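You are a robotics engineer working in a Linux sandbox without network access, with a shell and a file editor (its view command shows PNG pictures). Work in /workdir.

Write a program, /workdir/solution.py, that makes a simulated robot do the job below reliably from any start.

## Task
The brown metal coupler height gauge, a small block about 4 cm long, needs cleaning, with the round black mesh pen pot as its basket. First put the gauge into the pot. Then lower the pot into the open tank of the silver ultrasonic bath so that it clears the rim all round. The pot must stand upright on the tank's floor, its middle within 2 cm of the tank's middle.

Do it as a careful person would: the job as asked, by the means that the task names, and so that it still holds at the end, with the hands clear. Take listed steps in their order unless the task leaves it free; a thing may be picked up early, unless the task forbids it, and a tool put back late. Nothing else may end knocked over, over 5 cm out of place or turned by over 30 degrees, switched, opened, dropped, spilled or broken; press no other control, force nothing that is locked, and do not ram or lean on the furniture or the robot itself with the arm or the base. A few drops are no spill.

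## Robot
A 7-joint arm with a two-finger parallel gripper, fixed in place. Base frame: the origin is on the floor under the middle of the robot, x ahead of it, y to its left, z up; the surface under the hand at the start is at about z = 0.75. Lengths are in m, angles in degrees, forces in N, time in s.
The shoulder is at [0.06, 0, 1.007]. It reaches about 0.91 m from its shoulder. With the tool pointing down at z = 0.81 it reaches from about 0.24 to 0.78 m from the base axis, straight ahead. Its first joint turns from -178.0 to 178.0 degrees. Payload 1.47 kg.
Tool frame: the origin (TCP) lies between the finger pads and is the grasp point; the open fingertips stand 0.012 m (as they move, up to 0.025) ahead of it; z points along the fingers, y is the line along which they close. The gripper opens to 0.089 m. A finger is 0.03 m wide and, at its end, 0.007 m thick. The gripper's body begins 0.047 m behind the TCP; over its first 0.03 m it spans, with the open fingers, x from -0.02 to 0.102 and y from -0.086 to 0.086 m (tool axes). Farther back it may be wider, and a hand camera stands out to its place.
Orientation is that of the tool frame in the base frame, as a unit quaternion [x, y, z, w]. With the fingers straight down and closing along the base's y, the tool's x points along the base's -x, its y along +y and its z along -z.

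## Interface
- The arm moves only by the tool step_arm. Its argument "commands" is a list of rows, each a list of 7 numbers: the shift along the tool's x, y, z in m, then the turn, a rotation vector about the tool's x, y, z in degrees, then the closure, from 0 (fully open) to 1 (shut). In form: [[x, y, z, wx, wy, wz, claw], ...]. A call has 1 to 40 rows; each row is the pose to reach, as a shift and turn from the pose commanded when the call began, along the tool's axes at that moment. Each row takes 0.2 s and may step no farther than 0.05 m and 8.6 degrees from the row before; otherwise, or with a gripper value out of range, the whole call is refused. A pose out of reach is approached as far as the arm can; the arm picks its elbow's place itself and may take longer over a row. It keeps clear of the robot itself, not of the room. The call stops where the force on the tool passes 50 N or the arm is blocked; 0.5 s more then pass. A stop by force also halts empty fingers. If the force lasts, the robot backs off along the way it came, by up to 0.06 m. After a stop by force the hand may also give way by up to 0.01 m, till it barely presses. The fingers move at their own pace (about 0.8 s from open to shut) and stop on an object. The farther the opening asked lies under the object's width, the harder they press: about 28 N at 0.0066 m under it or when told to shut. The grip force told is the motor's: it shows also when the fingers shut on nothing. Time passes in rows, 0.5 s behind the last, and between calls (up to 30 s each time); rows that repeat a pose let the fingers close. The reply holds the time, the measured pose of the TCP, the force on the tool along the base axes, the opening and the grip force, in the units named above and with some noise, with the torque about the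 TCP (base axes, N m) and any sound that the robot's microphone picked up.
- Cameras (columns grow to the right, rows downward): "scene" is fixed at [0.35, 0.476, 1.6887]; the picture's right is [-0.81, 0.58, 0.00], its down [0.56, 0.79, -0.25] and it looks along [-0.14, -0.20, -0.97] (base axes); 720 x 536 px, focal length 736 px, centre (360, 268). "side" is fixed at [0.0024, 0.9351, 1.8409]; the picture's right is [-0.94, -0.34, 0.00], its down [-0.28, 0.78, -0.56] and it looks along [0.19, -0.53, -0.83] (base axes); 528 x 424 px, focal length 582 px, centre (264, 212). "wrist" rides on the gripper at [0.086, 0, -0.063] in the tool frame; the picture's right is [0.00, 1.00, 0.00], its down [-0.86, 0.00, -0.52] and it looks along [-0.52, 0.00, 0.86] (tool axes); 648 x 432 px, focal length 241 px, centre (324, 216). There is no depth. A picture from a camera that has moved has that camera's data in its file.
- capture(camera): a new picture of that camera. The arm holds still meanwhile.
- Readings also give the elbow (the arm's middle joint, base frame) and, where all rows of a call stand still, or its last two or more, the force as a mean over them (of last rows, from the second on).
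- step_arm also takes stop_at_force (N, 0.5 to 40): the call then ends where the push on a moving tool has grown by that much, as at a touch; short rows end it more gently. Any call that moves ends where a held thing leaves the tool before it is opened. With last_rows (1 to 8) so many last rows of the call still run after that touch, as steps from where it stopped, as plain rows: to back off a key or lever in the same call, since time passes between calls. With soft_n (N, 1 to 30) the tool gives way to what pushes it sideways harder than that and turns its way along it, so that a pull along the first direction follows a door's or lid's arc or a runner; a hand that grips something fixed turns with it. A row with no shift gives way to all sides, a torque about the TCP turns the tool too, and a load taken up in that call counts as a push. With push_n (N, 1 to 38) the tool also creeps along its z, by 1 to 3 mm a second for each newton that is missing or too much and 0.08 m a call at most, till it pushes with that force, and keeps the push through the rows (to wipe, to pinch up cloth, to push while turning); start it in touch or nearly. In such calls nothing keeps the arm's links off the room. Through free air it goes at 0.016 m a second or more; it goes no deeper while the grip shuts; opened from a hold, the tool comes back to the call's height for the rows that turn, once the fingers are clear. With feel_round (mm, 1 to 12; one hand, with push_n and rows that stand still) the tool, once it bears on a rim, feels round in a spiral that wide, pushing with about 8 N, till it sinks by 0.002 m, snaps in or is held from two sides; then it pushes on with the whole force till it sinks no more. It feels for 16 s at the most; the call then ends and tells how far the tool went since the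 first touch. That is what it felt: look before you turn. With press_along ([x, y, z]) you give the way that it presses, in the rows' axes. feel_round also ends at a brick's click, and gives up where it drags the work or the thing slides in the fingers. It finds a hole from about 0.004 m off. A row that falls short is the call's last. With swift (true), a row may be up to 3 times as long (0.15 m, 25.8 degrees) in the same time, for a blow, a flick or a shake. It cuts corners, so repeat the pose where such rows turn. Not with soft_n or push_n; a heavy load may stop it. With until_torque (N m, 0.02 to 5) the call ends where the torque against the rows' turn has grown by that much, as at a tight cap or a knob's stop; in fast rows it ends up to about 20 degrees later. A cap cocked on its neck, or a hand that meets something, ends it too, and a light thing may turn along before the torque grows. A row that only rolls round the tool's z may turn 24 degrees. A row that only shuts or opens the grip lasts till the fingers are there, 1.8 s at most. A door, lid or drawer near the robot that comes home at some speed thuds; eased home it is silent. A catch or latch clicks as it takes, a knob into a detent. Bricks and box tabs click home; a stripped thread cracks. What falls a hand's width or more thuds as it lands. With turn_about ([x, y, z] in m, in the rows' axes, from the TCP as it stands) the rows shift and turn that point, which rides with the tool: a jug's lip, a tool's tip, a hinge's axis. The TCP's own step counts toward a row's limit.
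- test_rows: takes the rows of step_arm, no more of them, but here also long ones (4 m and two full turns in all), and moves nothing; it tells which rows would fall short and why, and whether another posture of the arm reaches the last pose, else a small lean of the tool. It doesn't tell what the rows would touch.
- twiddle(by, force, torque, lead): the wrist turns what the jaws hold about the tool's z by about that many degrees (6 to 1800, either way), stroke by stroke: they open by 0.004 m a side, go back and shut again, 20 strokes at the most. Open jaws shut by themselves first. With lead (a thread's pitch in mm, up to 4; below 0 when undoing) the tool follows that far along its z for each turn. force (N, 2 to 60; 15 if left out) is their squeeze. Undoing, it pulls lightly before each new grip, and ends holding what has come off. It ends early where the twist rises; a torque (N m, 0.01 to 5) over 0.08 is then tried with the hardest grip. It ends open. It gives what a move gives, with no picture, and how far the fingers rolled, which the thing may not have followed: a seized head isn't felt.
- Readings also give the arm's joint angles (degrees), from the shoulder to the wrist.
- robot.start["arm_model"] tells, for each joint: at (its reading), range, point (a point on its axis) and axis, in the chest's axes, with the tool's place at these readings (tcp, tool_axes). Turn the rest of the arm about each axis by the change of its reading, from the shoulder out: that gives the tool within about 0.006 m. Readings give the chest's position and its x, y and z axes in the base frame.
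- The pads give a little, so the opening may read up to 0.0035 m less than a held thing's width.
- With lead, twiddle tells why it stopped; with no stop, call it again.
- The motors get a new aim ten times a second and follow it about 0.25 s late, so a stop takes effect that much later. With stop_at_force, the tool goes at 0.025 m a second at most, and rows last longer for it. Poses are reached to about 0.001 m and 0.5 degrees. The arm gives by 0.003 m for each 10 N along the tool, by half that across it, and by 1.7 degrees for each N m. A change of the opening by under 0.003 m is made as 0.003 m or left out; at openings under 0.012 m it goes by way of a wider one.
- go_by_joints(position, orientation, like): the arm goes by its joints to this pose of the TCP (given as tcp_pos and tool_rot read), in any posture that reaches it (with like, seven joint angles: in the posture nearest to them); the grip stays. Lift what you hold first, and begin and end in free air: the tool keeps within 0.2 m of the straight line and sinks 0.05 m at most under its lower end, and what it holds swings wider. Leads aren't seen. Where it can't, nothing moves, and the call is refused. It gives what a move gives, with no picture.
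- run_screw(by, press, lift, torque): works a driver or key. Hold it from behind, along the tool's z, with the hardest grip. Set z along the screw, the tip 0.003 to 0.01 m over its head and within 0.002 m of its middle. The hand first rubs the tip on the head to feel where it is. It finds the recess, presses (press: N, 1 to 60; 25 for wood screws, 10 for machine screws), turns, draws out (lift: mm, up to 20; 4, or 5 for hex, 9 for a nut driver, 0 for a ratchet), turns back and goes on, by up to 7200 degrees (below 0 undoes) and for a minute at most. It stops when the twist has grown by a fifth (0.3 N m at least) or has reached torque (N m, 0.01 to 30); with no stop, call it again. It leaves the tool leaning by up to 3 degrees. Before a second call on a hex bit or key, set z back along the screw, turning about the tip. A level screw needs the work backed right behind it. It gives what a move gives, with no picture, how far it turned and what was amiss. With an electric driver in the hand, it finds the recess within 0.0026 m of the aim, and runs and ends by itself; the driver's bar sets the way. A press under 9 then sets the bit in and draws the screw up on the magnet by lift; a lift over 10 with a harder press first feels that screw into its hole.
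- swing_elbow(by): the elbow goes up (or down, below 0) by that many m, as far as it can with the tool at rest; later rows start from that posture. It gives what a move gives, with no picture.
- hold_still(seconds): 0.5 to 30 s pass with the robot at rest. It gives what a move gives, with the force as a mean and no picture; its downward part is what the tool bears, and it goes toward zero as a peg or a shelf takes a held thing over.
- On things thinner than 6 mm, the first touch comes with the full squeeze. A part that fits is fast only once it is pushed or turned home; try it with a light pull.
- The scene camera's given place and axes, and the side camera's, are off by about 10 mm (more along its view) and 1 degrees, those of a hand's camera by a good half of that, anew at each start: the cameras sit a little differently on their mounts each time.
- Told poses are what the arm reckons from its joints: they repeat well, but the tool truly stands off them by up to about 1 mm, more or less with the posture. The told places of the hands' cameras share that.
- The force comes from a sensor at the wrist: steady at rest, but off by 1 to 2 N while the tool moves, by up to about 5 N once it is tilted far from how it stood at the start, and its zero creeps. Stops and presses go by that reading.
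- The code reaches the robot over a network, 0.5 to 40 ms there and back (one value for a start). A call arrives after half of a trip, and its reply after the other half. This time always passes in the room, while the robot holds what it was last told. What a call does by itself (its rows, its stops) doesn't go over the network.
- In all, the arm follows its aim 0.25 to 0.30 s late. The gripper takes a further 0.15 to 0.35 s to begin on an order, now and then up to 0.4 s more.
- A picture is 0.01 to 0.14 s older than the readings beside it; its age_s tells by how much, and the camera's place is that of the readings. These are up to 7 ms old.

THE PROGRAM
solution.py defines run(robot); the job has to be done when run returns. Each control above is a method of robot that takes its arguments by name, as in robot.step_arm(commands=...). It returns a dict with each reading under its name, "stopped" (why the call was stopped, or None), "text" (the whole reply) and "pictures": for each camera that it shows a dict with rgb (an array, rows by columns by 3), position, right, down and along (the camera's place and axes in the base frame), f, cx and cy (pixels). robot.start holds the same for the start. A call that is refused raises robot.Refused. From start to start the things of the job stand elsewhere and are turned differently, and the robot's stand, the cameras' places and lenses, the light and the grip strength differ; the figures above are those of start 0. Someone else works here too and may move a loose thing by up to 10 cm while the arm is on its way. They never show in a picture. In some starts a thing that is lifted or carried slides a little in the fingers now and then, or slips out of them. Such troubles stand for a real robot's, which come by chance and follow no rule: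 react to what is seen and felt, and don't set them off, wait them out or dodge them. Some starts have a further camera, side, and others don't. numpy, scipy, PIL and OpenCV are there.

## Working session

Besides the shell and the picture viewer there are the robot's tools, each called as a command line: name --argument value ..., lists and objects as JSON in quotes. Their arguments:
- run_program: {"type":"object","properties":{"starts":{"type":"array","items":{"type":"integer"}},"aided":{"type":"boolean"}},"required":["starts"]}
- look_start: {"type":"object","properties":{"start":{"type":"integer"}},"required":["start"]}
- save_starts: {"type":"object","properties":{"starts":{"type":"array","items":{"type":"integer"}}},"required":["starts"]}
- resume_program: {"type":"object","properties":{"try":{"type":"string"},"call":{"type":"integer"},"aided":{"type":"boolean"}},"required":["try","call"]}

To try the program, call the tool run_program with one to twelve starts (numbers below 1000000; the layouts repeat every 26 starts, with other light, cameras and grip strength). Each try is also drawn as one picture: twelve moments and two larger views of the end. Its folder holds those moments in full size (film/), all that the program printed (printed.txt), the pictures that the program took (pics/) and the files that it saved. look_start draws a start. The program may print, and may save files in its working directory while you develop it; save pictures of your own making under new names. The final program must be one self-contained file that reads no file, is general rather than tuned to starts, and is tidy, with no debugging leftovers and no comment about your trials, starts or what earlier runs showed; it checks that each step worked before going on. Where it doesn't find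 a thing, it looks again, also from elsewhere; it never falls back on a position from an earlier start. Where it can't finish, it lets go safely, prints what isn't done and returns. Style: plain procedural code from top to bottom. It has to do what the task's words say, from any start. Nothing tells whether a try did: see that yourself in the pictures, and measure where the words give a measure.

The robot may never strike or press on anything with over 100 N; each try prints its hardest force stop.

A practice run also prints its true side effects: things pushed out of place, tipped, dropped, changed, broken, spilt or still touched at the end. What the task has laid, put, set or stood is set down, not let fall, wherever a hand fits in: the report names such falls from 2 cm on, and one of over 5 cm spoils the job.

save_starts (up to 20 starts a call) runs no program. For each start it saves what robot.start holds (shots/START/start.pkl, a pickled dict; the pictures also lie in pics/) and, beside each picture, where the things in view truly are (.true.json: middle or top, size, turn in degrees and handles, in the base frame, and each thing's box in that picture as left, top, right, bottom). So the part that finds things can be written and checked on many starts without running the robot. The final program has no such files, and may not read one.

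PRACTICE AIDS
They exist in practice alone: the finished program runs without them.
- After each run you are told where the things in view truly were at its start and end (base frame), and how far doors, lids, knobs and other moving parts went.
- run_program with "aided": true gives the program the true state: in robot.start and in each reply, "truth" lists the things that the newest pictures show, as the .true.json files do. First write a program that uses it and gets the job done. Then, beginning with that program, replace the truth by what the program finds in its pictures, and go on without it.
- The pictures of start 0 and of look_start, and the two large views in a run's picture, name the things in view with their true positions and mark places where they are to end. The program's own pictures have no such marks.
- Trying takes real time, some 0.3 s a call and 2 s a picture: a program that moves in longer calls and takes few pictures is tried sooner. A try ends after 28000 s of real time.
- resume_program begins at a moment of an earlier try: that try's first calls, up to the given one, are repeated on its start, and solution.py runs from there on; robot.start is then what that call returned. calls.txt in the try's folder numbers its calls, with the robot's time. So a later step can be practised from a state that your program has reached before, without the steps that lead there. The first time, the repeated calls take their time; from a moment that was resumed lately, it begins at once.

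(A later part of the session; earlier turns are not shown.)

View /workdir/runs/027_start29/film.png

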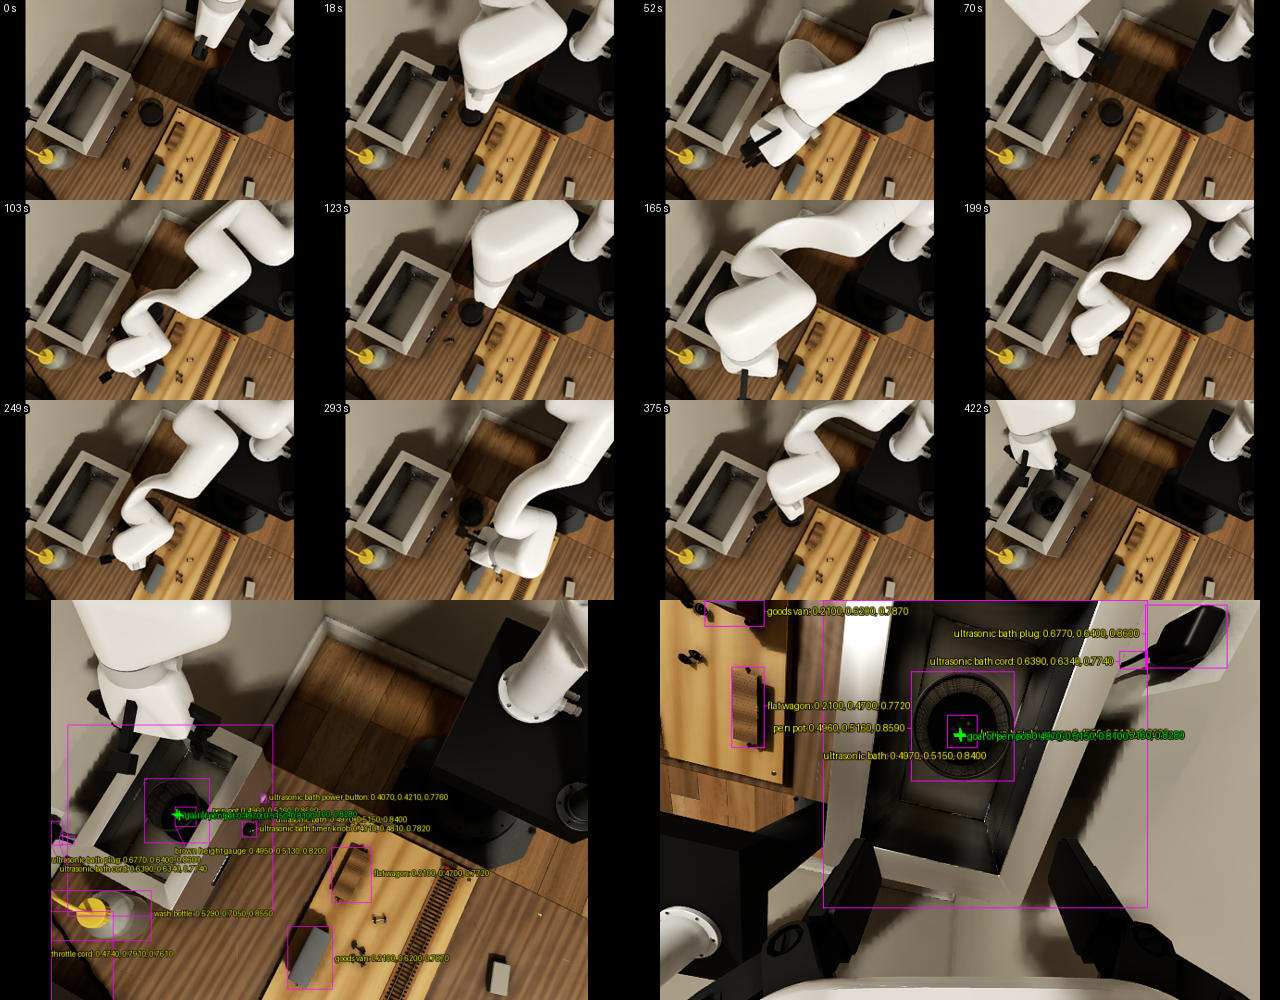

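run_program --starts '[52,53,54,55,56,57,58,59,60,61,62,63]' --aided true

```text
start 52: the program ran to its end; ended at 98 s after 47 calls; force stops 0; side effects: none; picture: runs/028_start52/film.png
truly, at the start (base frame, m): brown height gauge middle [0.241, 0.53, 0.756], turned 62.0 degrees; pen pot middle [0.22, 0.393, 0.799], turned -4.0 degrees; bath top [0.395, 0.358, 0.81], turned -84.0 degrees; ultrasonic bath middle [0.395, 0.358, 0.84], turned -84.0 degrees; ultrasonic bath timer knob middle [0.303, 0.314, 0.782], turned to 0.0 degrees (shut 0.0, open 270.0); flat wagon middle [0.11, 0.37, 0.772], turned -90.0 degrees; ultrasonic bath power button middle [0.316, 0.254, 0.776], slid to -0.0 (shut 0.0, open 0.002); goods van middle [0.11, 0.52, 0.787], turned -90.0 degrees; wheelset middle [0.034, 0.415, 0.768], turned -59.0 degrees; wheelset middle [0.044, 0.474, 0.768], turned -102.0 degrees; wheelset middle [0.036, 0.492, 0.768], turned -86.0 degrees; wash bottle middle [0.429, 0.605, 0.855], turned 180.0 degrees
truly, at the end (base frame, m): brown height gauge middle [0.396, 0.36, 0.82], turned 76.0 degrees; pen pot middle [0.394, 0.359, 0.859], turned -3.0 degrees; bath top [0.395, 0.358, 0.81], turned -84.0 degrees; ultrasonic bath middle [0.395, 0.358, 0.84], turned -84.0 degrees; ultrasonic bath timer knob middle [0.303, 0.314, 0.782], turned to 0.0 degrees (shut 0.0, open 270.0); ultrasonic bath plug middle [0.577, 0.54, 0.86], turned -90.0 degrees; ultrasonic bath cord middle [0.525, 0.507, 0.779]; wash bottle middle [0.429, 0.605, 0.855], turned 180.0 degrees; flat wagon middle [0.11, 0.37, 0.772], turned -90.0 degrees; throttle plug middle [0.577, 0.65, 0.86], turned -90.0 degrees; goods van middle [0.11, 0.52, 0.787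], turned -90.0 degrees
truly, parts that move: ultrasonic bath timer knob turns from 0 (shut) to 270 (open) degrees: 0 at the start, 0 to 0 on the way, 0 at the end; ultrasonic bath power button slides from 0 (shut) to 2 (open) mm: -0 at the start, -0 to -0 on the way, -0 at the end; label printer power button slides from 0 (shut) to 2 (open) mm: -0 at the start, -0 to -0 on the way, -0 at the end; throttle power key slides from 0 (shut) to 2 (open) mm: -0 at the start, -0 to -0 on the way, -0 at the end; direction slider slides from 0 (shut) to 18 (open) mm: 18 at the start, 18 to 18 on the way, 18 at the end; goods van axle turns from 0 (shut) to 360 (open) degrees: -0 at the start, -0 to -0 on the way, -0 at the end; goods van axle turns from 0 (shut) to 360 (open) degrees: -0 at the start, -0 to -0 on the way, -0 at the end; flat wagon axle turns from 0 (shut) to 360 (open) degrees: -0 at the start, -0 to -0 on the way, -0 at the end
Done: the gauge is in the pot, and the pot stands in the middle of the tank.

start 53: the program ran to its end; ended at 100 s after 48 calls; force stops 0; side effects: none; picture: runs/028_start53/film.png
truly, at the start (base frame, m): brown height gauge middle [0.308, 0.388, 0.756], turned -48.0 degrees; pen pot middle [0.26, 0.53, 0.799], turned -57.0 degrees; bath top [0.447, 0.465, 0.81], turned -90.0 degrees; track rubber middle [-0.13, 0.46, 0.76], turned -75.0 degrees; wheelset middle [0.084, 0.465, 0.768], turned -59.0 degrees; wheelset middle [0.094, 0.524, 0.768], turned -102.0 degrees; wheelset middle [0.086, 0.542, 0.768], turned -86.0 degrees; flat wagon middle [0.16, 0.42, 0.772], turned -90.0 degrees; open wagon middle [0.01, 0.68, 0.785], turned -90.0 degrees; goods van middle [0.16, 0.57, 0.787], turned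 -90.0 degrees
truly, at the end (base frame, m): brown height gauge middle [0.437, 0.479, 0.82], turned -52.0 degrees; pen pot middle [0.447, 0.465, 0.859], turned -57.0 degrees; bath top [0.447, 0.465, 0.81], turned -90.0 degrees; ultrasonic bath middle [0.447, 0.465, 0.84], turned -90.0 degrees; ultrasonic bath timer knob middle [0.351, 0.431, 0.782], turned to 0.0 degrees (shut 0.0, open 270.0); ultrasonic bath power button middle [0.357, 0.371, 0.776], slid to -0.0 (shut 0.0, open 0.002); ultrasonic bath plug middle [0.627, 0.59, 0.86], turned -90.0 degrees; wash bottle middle [0.479, 0.655, 0.855], turned 180.0 degrees; ultrasonic bath cord middle [0.589, 0.584, 0.774]; flat wagon middle [0.16, 0.42, 0.772], turned -90.0 degrees; goods van middle [0.16, 0.57, 0.787], turned -90.0 degrees
truly, parts that move: ultrasonic bath timer knob turns from 0 (shut) to 270 (open) degrees: 0 at the start, 0 to 0 on the way, 0 at the end; ultrasonic bath power button slides from 0 (shut) to 2 (open) mm: -0 at the start, -0 to -0 on the way, -0 at the end; label printer power button slides from 0 (shut) to 2 (open) mm: -0 at the start, -0 to -0 on the way, -0 at the end; throttle power key slides from 0 (shut) to 2 (open) mm: -0 at the start, -0 to -0 on the way, -0 at the end; direction slider slides from 0 (shut) to 18 (open) mm: 18 at the start, 18 to 18 on the way, 18 at the end; speed knob turns from 0 (shut) to 270 (open) degrees: 0 at the start, 0 to 0 on the way, 0 at the end
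Done: the gauge is in the pot, and the pot stands in the middle of the tank.

start 54: the program ran to its end; ended at 374 s after 181 calls; force stops 0; side effects: none; picture: runs/028_start54/film.png
truly, at the start (base frame, m): brown height gauge middle [0.302, 0.607, 0.756], turned 83.0 degrees; pen pot middle [0.279, 0.409, 0.799], turned 18.0 degrees; bath top [0.447, 0.465, 0.81], turned -90.0 degrees; ultrasonic bath middle [0.447, 0.465, 0.84], turned -90.0 degrees; ultrasonic bath power button middle [0.357, 0.37, 0.776], slid to -0.0 (shut 0.0, open 0.002); ultrasonic bath timer knob middle [0.351, 0.431, 0.782], turned to 0.0 degrees (shut 0.0, open 270.0); flat wagon middle [0.16, 0.42, 0.772], turned -90.0 degrees; goods van middle [0.16, 0.57, 0.787], turned -90.0 degrees; wash bottle middle [0.479, 0.655, 0.855], turned 180.0 degrees; ultrasonic bath plug middle [0.627, 0.59, 0.86], turned -90.0 degrees; wheelset middle [0.084, 0.465, 0.768], turned -59.0 degrees; wheelset middle [0.094, 0.524, 0.768], turned -102.0 degrees; wheelset middle [0.086, 0.542, 0.768], turned -86.0 degrees; ultrasonic bath cord middle [0.589, 0.584, 0.774]
truly, at the end (base frame, m): brown height gauge middle [0.444, 0.465, 0.82], turned 170.0 degrees; pen pot middle [0.448, 0.465, 0.859], turned 18.0 degrees; bath top [0.447, 0.465, 0.81], turned -90.0 degrees; ultrasonic bath middle [0.447, 0.465, 0.84], turned -90.0 degrees; ultrasonic bath timer knob middle [0.351, 0.431, 0.782], turned to 0.0 degrees (shut 0.0, open 270.0); ultrasonic bath power button middle [0.357, 0.37, 0.776], slid to -0.0 (shut 0.0, open 0.002); ultrasonic bath plug middle [0.627, 0.59, 0.86], turned -90.0 degrees; wash bottle middle [0.479, 0.655, 0.855], turned 180.0 degrees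; ultrasonic bath cord middle [0.589, 0.584, 0.774]; throttle plug middle [0.627, 0.7, 0.86], turned -90.0 degrees; flat wagon middle [0.16, 0.42, 0.772], turned -90.0 degrees; goods van middle [0.16, 0.57, 0.787], turned -90.0 degrees; throttle cord middle [0.425, 0.741, 0.761]
truly, parts that move: ultrasonic bath power button slides from 0 (shut) to 2 (open) mm: -0 at the start, -0 to -0 on the way, -0 at the end; ultrasonic bath timer knob turns from 0 (shut) to 270 (open) degrees: 0 at the start, 0 to 0 on the way, 0 at the end; label printer power button slides from 0 (shut) to 2 (open) mm: -0 at the start, -0 to -0 on the way, -0 at the end; throttle power key slides from 0 (shut) to 2 (open) mm: -0 at the start, -0 to -0 on the way, -0 at the end; direction slider slides from 0 (shut) to 18 (open) mm: 18 at the start, 18 to 18 on the way, 18 at the end; goods van axle turns from 0 (shut) to 360 (open) degrees: -0 at the start, -0 to -0 on the way, -0 at the end; goods van axle turns from 0 (shut) to 360 (open) degrees: -0 at the start, -0 to -0 on the way, -0 at the end; flat wagon axle turns from 0 (shut) to 360 (open) degrees: -0 at the start, -0 to -0 on the way, -0 at the end
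slip at [0.298, 0.607, 0.859, -87.309, 5.721, -11.964] ['put_gauge_in_pot']
slip at [0.252, 0.557, 0.838, -40.348, 0.108, -0.04] ['put_gauge_in_pot']
slip at [0.252, 0.557, 0.847, -40.965, -0.08, -0.215] ['put_gauge_in_pot']
slip at [0.257, 0.553, 0.892, -34.189, -0.008, 0.362] ['put_gauge_in_pot']
Done: the gauge is in the pot, and the pot stands in the middle of the tank.

start 55: the program ran to its end; ended at 411 s after 177 calls; force stops 0; side effects: none; picture: runs/028_start55/film.png
truly, at the start (base frame, m): brown height gauge middle [0.318, 0.625, 0.756], turned -78.0 degrees; pen pot middle [0.319, 0.437, 0.799], turned -141.0 degrees; bath top [0.497, 0.515, 0.81], turned -90.0 degrees; flat wagon middle [0.21, 0.47, 0.772], turned -90.0 degrees; ultrasonic bath power button middle [0.407, 0.42, 0.776], slid to -0.0 (shut 0.0, open 0.002); ultrasonic bath timer knob middle [0.401, 0.481, 0.782], turned to 0.0 degrees (shut 0.0, open 270.0); ultrasonic bath middle [0.497, 0.515, 0.84], turned -90.0 degrees; wheelset middle [0.134, 0.515, 0.768], turned -59.0 degrees; goods van middle [0.21, 0.62, 0.787], turned -90.0 degrees; wheelset middle [0.144, 0.574, 0.768], turned -102.0 degrees; wheelset middle [0.136, 0.592, 0.768], turned -86.0 degrees
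truly, at the end (base frame, m): brown height gauge middle [0.477, 0.52, 0.82], turned -119.0 degrees; pen pot middle [0.497, 0.516, 0.859], turned 124.0 degrees; bath top [0.497, 0.515, 0.81], turned -90.0 degrees; ultrasonic bath middle [0.497, 0.515, 0.84], turned -90.0 degrees; ultrasonic bath timer knob middle [0.401, 0.481, 0.782], turned to 0.0 degrees (shut 0.0, open 270.0); ultrasonic bath plug middle [0.677, 0.64, 0.86], turned -90.0 degrees; wash bottle middle [0.529, 0.705, 0.855], turned 180.0 degrees; ultrasonic bath cord middle [0.639, 0.634, 0.774]; flat wagon middle [0.21, 0.47, 0.772], turned -90.0 degrees; goods van middle [0.21, 0.62, 0.787], turned -90.0 degrees; throttle cord middle [0.475, 0.791, 0.761]
truly, parts that move: ultrasonic bath power button slides from 0 (shut) to 2 (open) mm: -0 at the start, -0 to -0 on the way, -0 at the end; ultrasonic bath timer knob turns from 0 (shut) to 270 (open) degrees: 0 at the start, 0 to 0 on the way, 0 at the end; throttle power key slides from 0 (shut) to 2 (open) mm: -0 at the start, -0 to -0 on the way, -0 at the end; direction slider slides from 0 (shut) to 18 (open) mm: 18 at the start, 18 to 18 on the way, 18 at the end; label printer power button slides from 0 (shut) to 2 (open) mm: -0 at the start, -0 to -0 on the way, -0 at the end; speed knob turns from 0 (shut) to 270 (open) degrees: 0 at the start, 0 to 0 on the way, 0 at the end; flat wagon axle turns from 0 (shut) to 360 (open) degrees: -0 at the start, -0 to -0 on the way, -0 at the end; open wagon axle turns from 0 (shut) to 360 (open) degrees: -0 at the start, -0 to -0 on the way, -0 at the end
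slip at [0.317, 0.63, 0.843, -78.555, -0.032, 0.323] ['put_gauge_in_pot']
slip at [0.319, 0.44, 0.957, 0.0, 0.0, 0.458] ['lower_pot_into_tank']
slip at [0.294, 0.545, 0.979, 0.115, -0.0, 0.115] ['lower_pot_into_tank']
Done: the gauge is in the pot, and the pot stands in the middle of the tank.

start 56: the program ran to its end; ended at 205 s after 96 calls; force stops 0; side effects: none; picture: runs/028_start56/film.png
truly, at the start (base frame, m): brown height gauge middle [0.241, 0.703, 0.756], turned -104.0 degrees; pen pot middle [0.284, 0.395, 0.799], turned -71.0 degrees; bath top [0.444, 0.451, 0.81], turned -90.0 degrees; ultrasonic bath middle [0.444, 0.451, 0.84], turned -90.0 degrees; ultrasonic bath timer knob middle [0.348, 0.417, 0.782], turned to 0.0 degrees (shut 0.0, open 270.0)
truly, at the end (base frame, m): brown height gauge middle [0.441, 0.449, 0.82], turned 14.0 degrees; pen pot middle [0.444, 0.451, 0.859], turned -70.0 degrees; bath top [0.444, 0.451, 0.81], turned -90.0 degrees; ultrasonic bath middle [0.444, 0.451, 0.84], turned -90.0 degrees; ultrasonic bath timer knob middle [0.348, 0.417, 0.782], turned to 0.0 degrees (shut 0.0, open 270.0); ultrasonic bath cord middle [0.581, 0.597, 0.781]; ultrasonic bath plug middle [0.627, 0.64, 0.86], turned -90.0 degrees; wash bottle middle [0.479, 0.705, 0.855], turned 180.0 degrees; flat wagon middle [0.16, 0.47, 0.772], turned -90.0 degrees; throttle plug middle [0.627, 0.75, 0.86], turned -90.0 degrees; goods van middle [0.16, 0.62, 0.787], turned -90.0 degrees
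truly, parts that move: ultrasonic bath timer knob turns from 0 (shut) to 270 (open) degrees: 0 at the start, 0 to 0 on the way, 0 at the end; ultrasonic bath power button slides from 0 (shut) to 2 (open) mm: -0 at the start, -0 to -0 on the way, -0 at the end; throttle power key slides from 0 (shut) to 2 (open) mm: -0 at the start, -0 to -0 on the way, -0 at the end; label printer power button slides from 0 (shut) to 2 (open) mm: -0 at the start, -0 to -0 on the way, -0 at the end; direction slider slides from 0 (shut) to 18 (open) mm: 18 at the start, 18 to 18 on the way, 18 at the end; speed knob turns from 0 (shut) to 270 (open) degrees: 0 at the start, 0 to 0 on the way, 0 at the end; flat wagon axle turns from 0 (shut) to 360 (open) degrees: -0 at the start, -0 to -0 on the way, -0 at the end; open wagon axle turns from 0 (shut) to 360 (open) degrees: -0 at the start, -0 to -0 on the way, -0 at the end
slip at [0.275, 0.632, 0.839, -89.514, -0.324, -0.001] ['put_gauge_in_pot']
Done: the gauge is in the pot, and the pot stands in the middle of the tank.

start 57: the program ran to its end; ended at 101 s after 47 calls; force stops 0; side effects: none; picture: runs/028_start57/film.png
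truly, at the start (base frame, m): brown height gauge middle [0.284, 0.556, 0.756], turned -44.0 degrees; pen pot middle [0.289, 0.427, 0.799], turned 32.0 degrees; bath top [0.447, 0.465, 0.81], turned -90.0 degrees; ultrasonic bath middle [0.447, 0.465, 0.84], turned -90.0 degrees; ultrasonic bath timer knob middle [0.351, 0.431, 0.782], turned to 0.0 degrees (shut 0.0, open 270.0); ultrasonic bath power button middle [0.357, 0.37, 0.776], slid to -0.0 (shut 0.0, open 0.002); flat wagon middle [0.16, 0.42, 0.772], turned -90.0 degrees; goods van middle [0.16, 0.57, 0.787], turned -90.0 degrees; wheelset middle [0.084, 0.465, 0.768], turned -59.0 degrees
truly, at the end (base frame, m): brown height gauge middle [0.445, 0.462, 0.82], turned 2.0 degrees; pen pot middle [0.447, 0.464, 0.859], turned 33.0 degrees; bath top [0.447, 0.465, 0.81], turned -90.0 degrees; ultrasonic bath middle [0.447, 0.465, 0.84], turned -90.0 degrees; ultrasonic bath timer knob middle [0.351, 0.431, 0.782], turned to 0.0 degrees (shut 0.0, open 270.0); ultrasonic bath power button middle [0.357, 0.37, 0.776], slid to -0.0 (shut 0.0, open 0.002); ultrasonic bath plug middle [0.627, 0.59, 0.86], turned -90.0 degrees; wash bottle middle [0.479, 0.655, 0.855], turned 180.0 degrees; ultrasonic bath cord middle [0.589, 0.584, 0.774]; throttle plug middle [0.627, 0.7, 0.86], turned -90.0 degrees; flat wagon middle [0.16, 0.42, 0.772], turned -90.0 degrees; goods van middle [0.16, 0.57, 0.787], turned -90.0 degrees; throttle cord middle [0.425, 0.741, 0.761]
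truly, parts that move: ultrasonic bath timer knob turns from 0 (shut) to 270 (open) degrees: 0 at the start, 0 to 0 on the way, 0 at the end; ultrasonic bath power button slides from 0 (shut) to 2 (open) mm: -0 at the start, -0 to -0 on the way, -0 at the end; label printer power button slides from 0 (shut) to 2 (open) mm: -0 at the start, -0 to -0 on the way, -0 at the end; throttle power key slides from 0 (shut) to 2 (open) mm: -0 at the start, -0 to -0 on the way, -0 at the end; direction slider slides from 0 (shut) to 18 (open) mm: 18 at the start, 18 to 18 on the way, 18 at the end
Done: the gauge is in the pot, and the pot stands in the middle of the tank.

start 58: the program ran to its end; ended at 204 s after 100 calls; force stops 0; side effects: none; picture: runs/028_start58/film.png
truly, at the start (base frame, m): brown height gauge middle [0.302, 0.494, 0.756], turned 138.0 degrees; pen pot middle [0.32, 0.383, 0.799], turned 124.0 degrees; bath top [0.522, 0.453, 0.81], turned -92.0 degrees; ultrasonic bath middle [0.522, 0.453, 0.84], turned -92.0 degrees; ultrasonic bath power button middle [0.428, 0.363, 0.776], slid to -0.0 (shut 0.0, open 0.002); ultrasonic bath timer knob middle [0.424, 0.424, 0.782], turned to 0.0 degrees (shut 0.0, open 270.0)
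truly, at the end (base frame, m): brown height gauge middle [0.518, 0.461, 0.82], turned 135.0 degrees; pen pot middle [0.521, 0.454, 0.859], turned 128.0 degrees; bath top [0.522, 0.453, 0.81], turned -92.0 degrees; ultrasonic bath middle [0.522, 0.453, 0.84], turned -92.0 degrees; ultrasonic bath timer knob middle [0.424, 0.424, 0.782], turned to 0.0 degrees (shut 0.0, open 270.0); ultrasonic bath power button middle [0.428, 0.363, 0.776], slid to -0.0 (shut 0.0, open 0.002); ultrasonic bath plug middle [0.677, 0.59, 0.86], turned -90.0 degrees; ultrasonic bath cord middle [0.653, 0.581, 0.774]; wash bottle middle [0.529, 0.655, 0.855], turned 180.0 degrees; throttle plug middle [0.677, 0.7, 0.86], turned -90.0 degrees; flat wagon middle [0.21, 0.42, 0.772], turned -90.0 degrees; goods van middle [0.21, 0.57, 0.787], turned -90.0 degrees; throttle cord middle [0.475, 0.741, 0.761]
truly, parts that move: ultrasonic bath power button slides from 0 (shut) to 2 (open) mm: -0 at the start, -0 to -0 on the way, -0 at the end; ultrasonic bath timer knob turns from 0 (shut) to 270 (open) degrees: 0 at the start, 0 to 0 on the way, 0 at the end; throttle power key slides from 0 (shut) to 2 (open) mm: -0 at the start, -0 to -0 on the way, -0 at the end; direction slider slides from 0 (shut) to 18 (open) mm: 18 at the start, 18 to 18 on the way, 18 at the end; label printer power button slides from 0 (shut) to 2 (open) mm: -0 at the start, -0 to -0 on the way, -0 at the end; goods van axle turns from 0 (shut) to 360 (open) degrees: -0 at the start, -0 to -0 on the way, -0 at the end; flat wagon axle turns from 0 (shut) to 360 (open) degrees: -0 at the start, -0 to -0 on the way, -0 at the end
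slip at [0.303, 0.494, 0.833, -44.05, -0.233, 0.341] ['put_gauge_in_pot']
slip at [0.318, 0.385, 0.846, -49.902, 0.104, -0.048] ['put_gauge_in_pot']
Done: the gauge is in the pot, and the pot stands in the middle of the tank.

start 59: the program ran to its end; ended at 452 s after 196 calls; force stops 0; side effects: none; picture: runs/028_start59/film.png
truly, at the start (base frame, m): brown height gauge middle [0.258, 0.547, 0.756], turned -61.0 degrees; pen pot middle [0.291, 0.345, 0.799], turned 153.0 degrees; bath top [0.447, 0.415, 0.81], turned -90.0 degrees; ultrasonic bath timer knob middle [0.351, 0.381, 0.782], turned to 0.0 degrees (shut 0.0, open 270.0); ultrasonic bath middle [0.447, 0.415, 0.84], turned -90.0 degrees; flat wagon middle [0.16, 0.37, 0.772], turned -90.0 degrees; goods van middle [0.16, 0.52, 0.787], turned -90.0 degrees; wheelset middle [0.084, 0.415, 0.768], turned -59.0 degrees; wheelset middle [0.094, 0.474, 0.768], turned -102.0 degrees; wheelset middle [0.086, 0.492, 0.768], turned -86.0 degrees; wash bottle middle [0.479, 0.605, 0.855], turned 180.0 degrees
truly, at the end (base frame, m): brown height gauge middle [0.48, 0.412, 0.832], turned 84.0 degrees; pen pot middle [0.451, 0.414, 0.859], turned 73.0 degrees; bath top [0.449, 0.414, 0.81], turned -89.0 degrees; ultrasonic bath middle [0.449, 0.414, 0.84], turned -89.0 degrees; ultrasonic bath timer knob middle [0.353, 0.378, 0.782], turned to 0.0 degrees (shut 0.0, open 270.0); ultrasonic bath plug middle [0.627, 0.54, 0.86], turned -90.0 degrees; wash bottle middle [0.479, 0.605, 0.855], turned 180.0 degrees; ultrasonic bath cord middle [0.589, 0.534, 0.774]; throttle plug middle [0.627, 0.65, 0.86], turned -90.0 degrees; flat wagon middle [0.16, 0.37, 0.772],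 turned -90.0 degrees; goods van middle [0.16, 0.52, 0.787], turned -90.0 degrees; throttle cord middle [0.425, 0.691, 0.761]
truly, parts that move: ultrasonic bath timer knob turns from 0 (shut) to 270 (open) degrees: 0 at the start, 0 to 0 on the way, 0 at the end; throttle power key slides from 0 (shut) to 2 (open) mm: -0 at the start, -0 to -0 on the way, -0 at the end; direction slider slides from 0 (shut) to 18 (open) mm: 18 at the start, 18 to 18 on the way, 18 at the end; label printer power button slides from 0 (shut) to 2 (open) mm: -0 at the start, -0 to -0 on the way, -0 at the end; ultrasonic bath power button slides from 0 (shut) to 2 (open) mm: -0 at the start, -0 to -0 on the way, -0 at the end; speed knob turns from 0 (shut) to 270 (open) degrees: 0 at the start, 0 to 0 on the way, 0 at the end; open wagon axle turns from 0 (shut) to 360 (open) degrees: -0 at the start, -0 to -0 on the way, -0 at the end; goods van axle turns from 0 (shut) to 360 (open) degrees: -0 at the start, -0 to -0 on the way, -0 at the end
slip at [0.258, 0.537, 0.893, -227.029, -0.046, -0.105] ['put_gauge_in_pot']
slip at [0.29, 0.345, 0.847, 0.229, 0.115, 0.0] ['put_gauge_in_pot']
slip at [0.29, 0.343, 1.018, -29.493, 6.246, -3.304] ['lower_pot_into_tank']
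Done: the gauge is in the pot, and the pot stands in the middle of the tank.

start 60: the program ran to its end; ended at 105 s after 48 calls; force stops 0; side effects: none; picture: runs/028_start60/film.png
truly, at the start (base frame, m): brown height gauge middle [0.3, 0.672, 0.756], turned 115.0 degrees; pen pot middle [0.288, 0.405, 0.799], turned -142.0 degrees; bath top [0.447, 0.465, 0.81], turned -90.0 degrees; ultrasonic bath middle [0.447, 0.465, 0.84], turned -90.0 degrees; ultrasonic bath power button middle [0.357, 0.37, 0.776], slid to -0.0 (shut 0.0, open 0.002); ultrasonic bath timer knob middle [0.351, 0.431, 0.782], turned to 0.0 degrees (shut 0.0, open 270.0)
truly, at the end (base frame, m): brown height gauge middle [0.451, 0.463, 0.82], turned -158.0 degrees; pen pot middle [0.446, 0.463, 0.859], turned -143.0 degrees; bath top [0.447, 0.465, 0.81], turned -90.0 degrees; ultrasonic bath middle [0.447, 0.465, 0.84], turned -90.0 degrees; ultrasonic bath timer knob middle [0.351, 0.431, 0.782], turned to 0.0 degrees (shut 0.0, open 270.0); ultrasonic bath power button middle [0.357, 0.37, 0.776], slid to -0.0 (shut 0.0, open 0.002); ultrasonic bath plug middle [0.627, 0.59, 0.86], turned -90.0 degrees; wash bottle middle [0.479, 0.655, 0.855], turned 180.0 degrees; ultrasonic bath cord middle [0.589, 0.584, 0.774]; throttle plug middle [0.627, 0.7, 0.86], turned -90.0 degrees; flat wagon middle [0.16, 0.42, 0.772], turned -90.0 degrees; goods van middle [0.16, 0.57, 0.787], turned -90.0 degrees; throttle cord middle [0.425, 0.741, 0.761]
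truly, parts that move: ultrasonic bath power button slides from 0 (shut) to 2 (open) mm: -0 at the start, -0 to -0 on the way, -0 at the end; ultrasonic bath timer knob turns from 0 (shut) to 270 (open) degrees: 0 at the start, 0 to 0 on the way, 0 at the end; label printer power button slides from 0 (shut) to 2 (open) mm: -0 at the start, -0 to -0 on the way, -0 at the end; throttle power key slides from 0 (shut) to 2 (open) mm: -0 at the start, -0 to -0 on the way, -0 at the end; direction slider slides from 0 (shut) to 18 (open) mm: 18 at the start, 18 to 18 on the way, 18 at the end; speed knob turns from 0 (shut) to 270 (open) degrees: 0 at the start, 0 to 0 on the way, 0 at the end; goods van axle turns from 0 (shut) to 360 (open) degrees: -0 at the start, -0 to -0 on the way, -0 at the end; goods van axle turns from 0 (shut) to 360 (open) degrees: -0 at the start, -0 to -0 on the way, -0 at the end
Done: the gauge is in the pot, and the pot stands in the middle of the tank.

start 61: the program ran to its end; ended at 150 s after 72 calls; force stops 1, the hardest at 52 N; side effects: none; picture: runs/028_start61/film.png
truly, at the start (base frame, m): brown height gauge middle [0.246, 0.559, 0.756], turned -98.0 degrees; pen pot middle [0.291, 0.475, 0.799], turned 79.0 degrees; bath top [0.447, 0.515, 0.81], turned -90.0 degrees; ultrasonic bath power button middle [0.357, 0.42, 0.776], slid to -0.0 (shut 0.0, open 0.002); ultrasonic bath middle [0.447, 0.515, 0.84], turned -90.0 degrees; ultrasonic bath timer knob middle [0.351, 0.481, 0.782], turned to 0.0 degrees (shut 0.0, open 270.0); flat wagon middle [0.16, 0.47, 0.772], turned -90.0 degrees
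truly, at the end (base frame, m): brown height gauge middle [0.433, 0.531, 0.82], turned 64.0 degrees; pen pot middle [0.448, 0.516, 0.859], turned 77.0 degrees; bath top [0.447, 0.515, 0.81], turned -90.0 degrees; ultrasonic bath middle [0.447, 0.515, 0.84], turned -90.0 degrees; ultrasonic bath timer knob middle [0.351, 0.481, 0.782], turned to 0.0 degrees (shut 0.0, open 270.0); ultrasonic bath power button middle [0.357, 0.42, 0.776], slid to -0.0 (shut 0.0, open 0.002); ultrasonic bath plug middle [0.627, 0.64, 0.86], turned -90.0 degrees; wash bottle middle [0.479, 0.705, 0.855], turned 180.0 degrees; ultrasonic bath cord middle [0.589, 0.634, 0.774]; throttle plug middle [0.627, 0.75, 0.86], turned -90.0 degrees; flat wagon middle [0.16, 0.47, 0.772], turned -90.0 degrees; goods van middle [0.16, 0.62, 0.787], turned -90.0 degrees; throttle cord middle [0.425, 0.791, 0.761]
truly, parts that move: ultrasonic bath power button slides from 0 (shut) to 2 (open) mm: -0 at the start, -0 to -0 on the way, -0 at the end; ultrasonic bath timer knob turns from 0 (shut) to 270 (open) degrees: 0 at the start, 0 to 0 on the way, 0 at the end; throttle power key slides from 0 (shut) to 2 (open) mm: -0 at the start, -0 to -0 on the way, -0 at the end; label printer power button slides from 0 (shut) to 2 (open) mm: -0 at the start, -0 to -0 on the way, -0 at the end; direction slider slides from 0 (shut) to 18 (open) mm: 18 at the start, 18 to 18 on the way, 18 at the end; speed knob turns from 0 (shut) to 270 (open) degrees: 0 at the start, 0 to 0 on the way, 0 at the end
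Done: the gauge is in the pot, and the pot stands in the middle of the tank.

start 62: the program ran to its end; ended at 106 s after 48 calls; force stops 0; side effects: none; picture: runs/028_start62/film.png
truly, at the start (base frame, m): brown height gauge middle [0.366, 0.595, 0.756], turned 10.0 degrees; pen pot middle [0.244, 0.298, 0.799], turned -99.0 degrees; bath top [0.453, 0.385, 0.81], turned -112.0 degrees; goods van middle [0.16, 0.52, 0.787], turned -90.0 degrees; wheelset middle [0.086, 0.492, 0.768], turned -86.0 degrees; wheelset middle [0.094, 0.474, 0.768], turned -102.0 degrees; wheelset middle [0.084, 0.415, 0.768], turned -59.0 degrees; open wagon middle [0.01, 0.63, 0.785], turned -90.0 degrees; direction slider middle [0.101, 0.71, 0.815], slid to 0.018 (shut 0.0, open 0.018); flat wagon middle [0.16, 0.37, 0.772], turned -90.0 degrees; throttle power key middle [0.141, 0.72, 0.81], slid to -0.0 (shut 0.0, open 0.002); speed knob middle [0.121, 0.788, 0.818], turned to 0.0 degrees (shut 0.0, open 270.0); track rubber middle [-0.13, 0.41, 0.76], turned -75.0 degrees; ultrasonic bath timer knob middle [0.351, 0.389, 0.782], turned to 0.0 degrees (shut 0.0, open 270.0); model shunter middle [0.01, 0.815, 0.794], turned -90.0 degrees
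truly, at the end (base frame, m): brown height gauge middle [0.442, 0.382, 0.82], turned 3.0 degrees; pen pot middle [0.453, 0.385, 0.859], turned -99.0 degrees; bath top [0.453, 0.385, 0.81], turned -112.0 degrees; ultrasonic bath middle [0.453, 0.385, 0.84], turned -112.0 degrees; ultrasonic bath timer knob middle [0.351, 0.389, 0.782], turned to 0.0 degrees (shut 0.0, open 270.0); ultrasonic bath plug middle [0.627, 0.54, 0.86], turned -90.0 degrees; ultrasonic bath cord middle [0.605, 0.494, 0.778]; wash bottle middle [0.479, 0.605, 0.855], turned 180.0 degrees; flat wagon middle [0.16, 0.37, 0.772], turned -90.0 degrees; throttle plug middle [0.627, 0.65, 0.86], turned -90.0 degrees; goods van middle [0.16, 0.52, 0.787], turned -90.0 degrees; throttle cord middle [0.425, 0.691, 0.761]
truly, parts that move: direction slider slides from 0 (shut) to 18 (open) mm: 18 at the start, 18 to 18 on the way, 18 at the end; throttle power key slides from 0 (shut) to 2 (open) mm: -0 at the start, -0 to -0 on the way, -0 at the end; speed knob turns from 0 (shut) to 270 (open) degrees: 0 at the start, 0 to 0 on the way, 0 at the end; ultrasonic bath timer knob turns from 0 (shut) to 270 (open) degrees: 0 at the start, 0 to 0 on the way, 0 at the end; ultrasonic bath power button slides from 0 (shut) to 2 (open) mm: -0 at the start, -0 to -0 on the way, -0 at the end; label printer power button slides from 0 (shut) to 2 (open) mm: -0 at the start, -0 to -0 on the way, -0 at the end
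Done: the gauge is in the pot, and the pot stands in the middle of the tank.

start 63: the program ran to its end; ended at 169 s after 81 calls; force stops 0; side effects: none; picture: runs/028_start63/film.png
truly, at the start (base frame, m): brown height gauge middle [0.242, 0.633, 0.756], turned -4.0 degrees; pen pot middle [0.254, 0.555, 0.799], turned -164.0 degrees; bath top [0.472, 0.405, 0.81], turned -102.0 degrees; ultrasonic bath middle [0.472, 0.405, 0.84], turned -102.0 degrees; ultrasonic bath power button middle [0.364, 0.332, 0.776], slid to -0.0 (shut 0.0, open 0.002); ultrasonic bath timer knob middle [0.371, 0.393, 0.782], turned to 0.0 degrees (shut 0.0, open 270.0); flat wagon middle [0.16, 0.42, 0.772], turned -90.0 degrees
truly, at the end (base frame, m): brown height gauge middle [0.47, 0.406, 0.82], turned -3.0 degrees; pen pot middle [0.473, 0.407, 0.859], turned -160.0 degrees; bath top [0.472, 0.405, 0.81], turned -102.0 degrees; ultrasonic bath middle [0.472, 0.405, 0.84], turned -102.0 degrees; ultrasonic bath timer knob middle [0.371, 0.393, 0.782], turned to 0.0 degrees (shut 0.0, open 270.0); ultrasonic bath power button middle [0.364, 0.332, 0.776], slid to -0.0 (shut 0.0, open 0.002); ultrasonic bath plug middle [0.627, 0.59, 0.86], turned -90.0 degrees; ultrasonic bath cord middle [0.607, 0.539, 0.779]; wash bottle middle [0.479, 0.655, 0.855], turned 180.0 degrees; throttle plug middle [0.627, 0.7, 0.86], turned -90.0 degrees; flat wagon middle [0.16, 0.42, 0.772], turned -90.0 degrees
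truly, parts that move: ultrasonic bath power button slides from 0 (shut) to 2 (open) mm: -0 at the start, -0 to -0 on the way, -0 at the end; ultrasonic bath timer knob turns from 0 (shut) to 270 (open) degrees: 0 at the start, 0 to 0 on the way, 0 at the end; label printer power button slides from 0 (shut) to 2 (open) mm: -0 at the start, -0 to -0 on the way, -0 at the end; throttle power key slides from 0 (shut) to 2 (open) mm: -0 at the start, -0 to -0 on the way, -0 at the end; direction slider slides from 0 (shut) to 18 (open) mm: 18 at the start, 18 to 18 on the way, 18 at the end; speed knob turns from 0 (shut) to 270 (open) degrees: 0 at the start, 0 to 0 on the way, 0 at the end; open wagon axle turns from 0 (shut) to 360 (open) degrees: -0 at the start, -0 to -0 on the way, -0 at the end; flat wagon axle turns from 0 (shut) to 360 (open) degrees: -0 at the start, -0 to -0 on the way, -0 at the end
Done: the gauge is in the pot, and the pot stands in the middle of the tank.
```

```bash
cd /workdir; cut -c1-190 runs/028_start61/trace.txt | grep -v -E "find_b|lower_to True" | head -32; echo ======; cut -c1-170 runs/028_start59/trace.txt | grep -E "STOP|SHORT|THUD|truth|fallen|free_spot|^[a-z]|pot_grip" | tail -48
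```

```text
  find_pot [0.291, 0.475, 0.75] | t19 [0.27, 0.44, 1.1, -169.331, -0.011, 0.114] 0.0339 F 0.0 j [60, 5, 0, 54] 
  find_gauge [0.246, 0.561, -99.0] | t19 [0.27, 0.44, 1.1, -169.331, -0.011, 0.114] 0.0339 F 0.0 j [60, 5, 0, 54] 
locate True | t19 [0.27, 0.44, 1.1, -169.331, -0.011, 0.114] 0.0339 F 0.0 j [60, 5, 0, 54] 
  travel True | t31 [0.226, 0.458, 0.944, -165.292, 14.232, 3.69] 0.0339 F 0.0 j [62, 12, -16, 70] 
      truth g [0.246, 0.559, 0.756] -98.0 0 p [0.291, 0.475, 0.799] 0
  find_pot [0.292, 0.475, 0.75] | t31 [0.226, 0.458, 0.944, -165.292, 14.232, 3.69] 0.0339 F 0.0 j [62, 12, -16, 70] 
look_into_pot {..} | t31 [0.226, 0.458, 0.944, -165.292, 14.232, 3.69] 0.0339 F 0.0 j [62, 12, -16, 70] 
pot_holds_gauge False | t31 [0.226, 0.458, 0.944, -165.292, 14.232, 3.69] 0.0339 F 0.0 j [62, 12, -16, 70] 
  narrow_grip ([0.246, 0.562, 0.781, -99.0, -0.939, -5.926],0.016) | t31 [0.226, 0.458, 0.944, -165.292, 14.232, 3.69] 0.0339 F 0.0 j [62, 12, -16, 70] 
    travel True | t37 [0.247, 0.563, 0.891, -99.096, -0.724, -6.041] 0.0339 F 0.1 j [58, 19, -12, -2] 
      truth g [0.246, 0.559, 0.756] -98.0 0 p [0.271, 0.411, 0.799] 0
    gauge_is_still_there True | t37 [0.247, 0.563, 0.891, -99.096, -0.724, -6.041] 0.0339 F 0.1 j [58, 19, -12, -2] 
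      truth g [0.246, 0.559, 0.756] -98.0 0 p [0.271, 0.411, 0.799] 0
    gauge_is_still_there True | t41 [0.246, 0.565, 0.826, -99.096, -0.799, -5.954] 0.0339 F 0.1 j [58, 18, -14, -1] 
      grip True | t48 [0.246, 0.562, 0.781, -98.773, -1.18, -5.845] 0.0109 F 9.4 j [58, 18, -15, 0] 
    close_on True | t48 [0.246, 0.562, 0.781, -98.773, -1.18, -5.845] 0.0109 F 9.4 j [58, 18, -15, 0] 
  take_gauge True | t48 [0.246, 0.562, 0.781, -98.773, -1.18, -5.845] 0.0109 F 9.4 j [58, 18, -15, 0] 
    release_pose ([0.292, 0.475, 0.824, 0.0, 0.0, 0.0],0.010) | t48 [0.246, 0.562, 0.781, -98.773, -1.18, -5.845] 0.0109 F 9.4 j [58, 18, -15, 0] 
    travel True | t55 [0.291, 0.474, 0.894, -0.458, -0.228, 0.345] 0.0109 F 9.7 j [30, 38, -13, -106] 
      truth g [0.291, 0.474, 0.869] 0.0 6 p [0.271, 0.411, 0.799] 0
      find_pot None | t55 [0.291, 0.474, 0.894, -0.458, -0.228, 0.345] 0.0109 F 9.7 j [30, 38, -13, -106] 
    pot_is_still_there False | t55 [0.291, 0.474, 0.894, -0.458, -0.228, 0.345] 0.0109 F 9.7 j [30, 38, -13, -106] 
  release_in_pot False | t55 [0.291, 0.474, 0.894, -0.458, -0.228, 0.345] 0.0109 F 9.7 j [30, 38, -13, -106] 
  grip True | t58 [0.291, 0.474, 0.894, 0.0, -0.229, 0.229] 0.0109 F 9.7 j [30, 38, -13, -107] 
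  free_spot [0.246, 0.401, 0.781, -99.0, -0.939, -5.926] | t58 [0.291, 0.474, 0.894, 0.0, -0.229, 0.229] 0.0109 F 9.7 j [30, 38, -13, -107] 
      travel False | t63 [0.249, 0.407, 0.871, -99.258, -0.707, -5.716] 0.0102 F 9.3 j [37, 30, -7, -10] 
    set_down False | t63 [0.249, 0.407, 0.871, -99.258, -0.707, -5.716] 0.0102 F 9.3 j [37, 30, -7, -10] 
    grip True | t66 [0.249, 0.408, 0.872, -99.258, -0.646, -5.965] 0.0102 F 11.8 j [37, 30, -7, -10] 
   STOP stopped in row 15: the force on the tool passed its limit at 52 N (the readings are from after the s [0.245, 0.564, 0.871, -98.611, -1.259, -5.922] [0.6, -1.4, 3.3]
      travel False | t70 [0.245, 0.564, 0.871, -98.611, -1.259, -5.922] 0.0102 F 12.0 j [52, 28, -18, 1] stopped in row 15: the force on the tool
    set_down False | t70 [0.245, 0.564, 0.871, -98.611, -1.259, -5.922] 0.0102 F 12.0 j [52, 28, -18, 1] stopped in row 15: the force on the tool
    grip True | t72 [0.245, 0.564, 0.872, -98.611, -1.223, -5.438] 0.0102 F 11.7 j [51, 28, -17, 1] 
======
pot_holds_gauge False | t54 [0.243, 0.392, 0.945, -224.848, 10.755, -10.409] 0.0 F 22.4 j [73, -2, -15, 123] 
locate True | t82 [0.27, 0.44, 1.1, -169.445, -0.332, -0.146] 0.0338 F 0.0 j [80, -16, 1, 53] 
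      truth g [0.226, 0.587, 0.756] -48.0 0 p [0.291, 0.345, 0.799] 0
      truth g [0.25, 0.495, 0.756] -11.0 0 p [0.291, 0.345, 0.799] 0
   STOP stopped in row 13: the force on the tool changed by as much as was asked; the commanded pose now lie [0.226, 0.586, 0.784, -227.996, -11.971, 13.259] [0.1, 0.8, -
put_gauge_in_pot None | t108 [0.23, 0.583, 0.827, -228.043, -11.976, 13.276] 0.0338 F 0.1 j [82, -15, 35, 94] 
      truth g [0.25, 0.495, 0.756] -11.0 0 p [0.291, 0.345, 0.799] 0
look_into_pot {..} | t112 [0.244, 0.391, 0.945, -224.697, 10.807, -10.283] 0.0338 F 0.2 j [91, -20, -15, 123] 
pot_holds_gauge False | t112 [0.244, 0.391, 0.945, -224.697, 10.807, -10.283] 0.0338 F 0.2 j [91, -20, -15, 123] 
locate True | t141 [0.27, 0.44, 1.1, -169.673, -0.093, -0.239] 0.0338 F 0.0 j [52, 13, 0, 55] 
      truth g [0.25, 0.495, 0.756] -11.0 0 p [0.291, 0.345, 0.799] 0
      truth g [0.25, 0.495, 0.756] -11.0 0 p [0.291, 0.345, 0.799] 0
      truth g [0.295, 0.346, 0.871] 0.0 1 p [0.291, 0.345, 0.799] 0
   STOP stopped in row 12: the held thing left the tool; the commanded pose is now the measured one [0.29, 0.345, 0.847, 0.229, 0.115, 0.0] [0.0, 0.2, 0.0]
put_gauge_in_pot None | t178 [0.291, 0.346, 0.894, 0.229, 0.229, 0.115] 0.0 F 20.6 j [40, 16, 2, -125] 
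      truth g [0.293, 0.337, 0.76] -10.0 0 p [0.291, 0.345, 0.799] 0
look_into_pot {..} | t183 [0.323, 0.287, 0.945, -60.063, -7.763, 12.986] 0.0 F 20.4 j [32, 8, 21, -92] 
pot_holds_gauge True | t183 [0.323, 0.287, 0.945, -60.063, -7.763, 12.986] 0.0 F 20.4 j [32, 8, 21, -92] 
    pot_grip ([0.291, 0.344, 0.827, -29.5, 6.092, -3.447],0.020) | t183 [0.323, 0.287, 0.945, -60.063, -7.763, 12.986] 0.0 F 20.4 j [32, 8, 21, -92] 
      truth g [0.293, 0.337, 0.76] -10.0 0 p [0.291, 0.345, 0.799] 0
   STOP stopped in row 12: the held thing left the tool; the commanded pose is now the measured one [0.29, 0.343, 1.018, -29.493, 6.246, -3.304] [-0.5, -0.4, -0.7]
   THUD
lower_pot_into_tank None | t201 [0.291, 0.343, 1.018, -29.353, 6.275, -3.184] 0.0 F 21.4 j [36, 21, -2, -93] 
  find_fallen_pot [0.284, 0.456, 78.0] | t220 [0.27, 0.44, 1.1, -169.331, -0.217, -0.135] 0.0338 F 0.1 j [52, 13, 0, 54] 
locate True | t220 [0.27, 0.44, 1.1, -169.331, -0.217, -0.135] 0.0338 F 0.1 j [52, 13, 0, 54] 
  fallen_grip ([0.283, 0.456, 0.794, -100.457, 19.053, 6.333],0.013) | t220 [0.27, 0.44, 1.1, -169.331, -0.217, -0.135] 0.0338 F 0.1 j [52, 13, 0, 54] 
  free_spot [0.27, 0.605, 0.794, -268.281, -2.212, -10.064] | t247 [0.283, 0.456, 0.794, -100.627, 18.961, 6.006] 0.0802 F 12.2 j [58, 8, -43, 24] 
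   STOP stopped in row 11: the force on the tool changed by as much as was asked; the commanded pose now lie [0.27, 0.605, 0.798, -268.21, -2.115, -10.098] [-0.7, -0.1, 0
stand_pot_up None | t266 [0.27, 0.605, 0.864, -268.21, -2.197, -10.018] 0.0889 F 0.0 j [71, 0, -1, 160] 
  find_fallen_pot [0.265, 0.603, -88.0] | t296 [0.27, 0.441, 1.101, -169.673, -0.104, -0.124] 0.0334 F 0.1 j [52, 13, 0, 55] 
locate True | t296 [0.27, 0.441, 1.101, -169.673, -0.104, -0.124] 0.0334 F 0.1 j [52, 13, 0, 55] 
  fallen_grip ([0.266, 0.567, 0.793, -265.346, 6.426, 34.362],0.012) | t296 [0.27, 0.441, 1.101, -169.673, -0.104, -0.124] 0.0334 F 0.1 j [52, 13, 0, 55] 
  free_spot [0.255, 0.605, 0.835, -191.333, 54.908, -11.005] | t325 [0.266, 0.567, 0.793, -265.412, 6.538, 34.201] 0.0787 F 14.7 j [53, 23, 40, 113] 
   STOP stopped in row 10: the force on the tool changed by as much as was asked; the commanded pose now lie [0.255, 0.604, 0.845, -191.189, 55.049, -10.908] [-0.4, -4.2,
   STOP stopped in row 2: the force on the tool changed by as much as was asked; the commanded pose now lies [0.255, 0.605, 0.844, -191.176, 54.897, -10.883] [-0.5, -4.4,
stand_pot_up None | t340 [0.255, 0.604, 0.906, -191.576, 54.868, -11.319] 0.0889 F 0.2 j [108, -28, -37, 114] 
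locate True | t371 [0.27, 0.44, 1.1, -169.559, -0.021, 0.228] 0.0346 F 0.1 j [53, 12, 0, 54] 
      truth g [0.287, 0.598, 0.772] 77.0 90 p [0.259, 0.604, 0.799] 0
look_into_pot {..} | t380 [0.193, 0.585, 0.944, -165.162, 14.609, 3.525] 0.0346 F 0.1 j [70, 15, -23, 79] 
pot_holds_gauge False | t380 [0.193, 0.585, 0.944, -165.162, 14.609, 3.525] 0.0346 F 0.1 j [70, 15, -23, 79] 
locate True | t406 [0.269, 0.441, 1.1, -169.673, -0.187, -0.477] 0.0346 F 0.1 j [58, 7, 0, 54] 
    pot_grip ([0.258, 0.604, 0.827, 1.5, 0.0, 0.0],0.031) | t406 [0.269, 0.441, 1.1, -169.673, -0.187, -0.477] 0.0346 F 0.1 j [58, 7, 0, 54] 
      truth g [0.287, 0.598, 0.772] 77.0 90 p [0.259, 0.604, 0.799] 0
      truth g [0.478, 0.411, 0.991] 79.0 91 p [0.449, 0.414, 1.018] 1
   STOP stopped in row 11: the force on the tool changed by as much as was asked; the commanded pose now lie [0.449, 0.414, 0.891, 1.031, 0.114, 0.116] [0.0, 0.2, -0.2]
lower_pot_into_tank None | t447 [0.449, 0.414, 0.958, 1.031, 0.228, 0.117] 0.0889 F 0.0 j [30, 20, -7, -130] 
      truth g [0.48, 0.412, 0.832] 84.0 90 p [0.451, 0.414, 0.859] 0
look_into_pot {..} | t452 [0.466, 0.348, 1.004, -74.757, -4.034, 14.217] 0.0889 F 0.0 j [24, 12, 14, -75] 
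```

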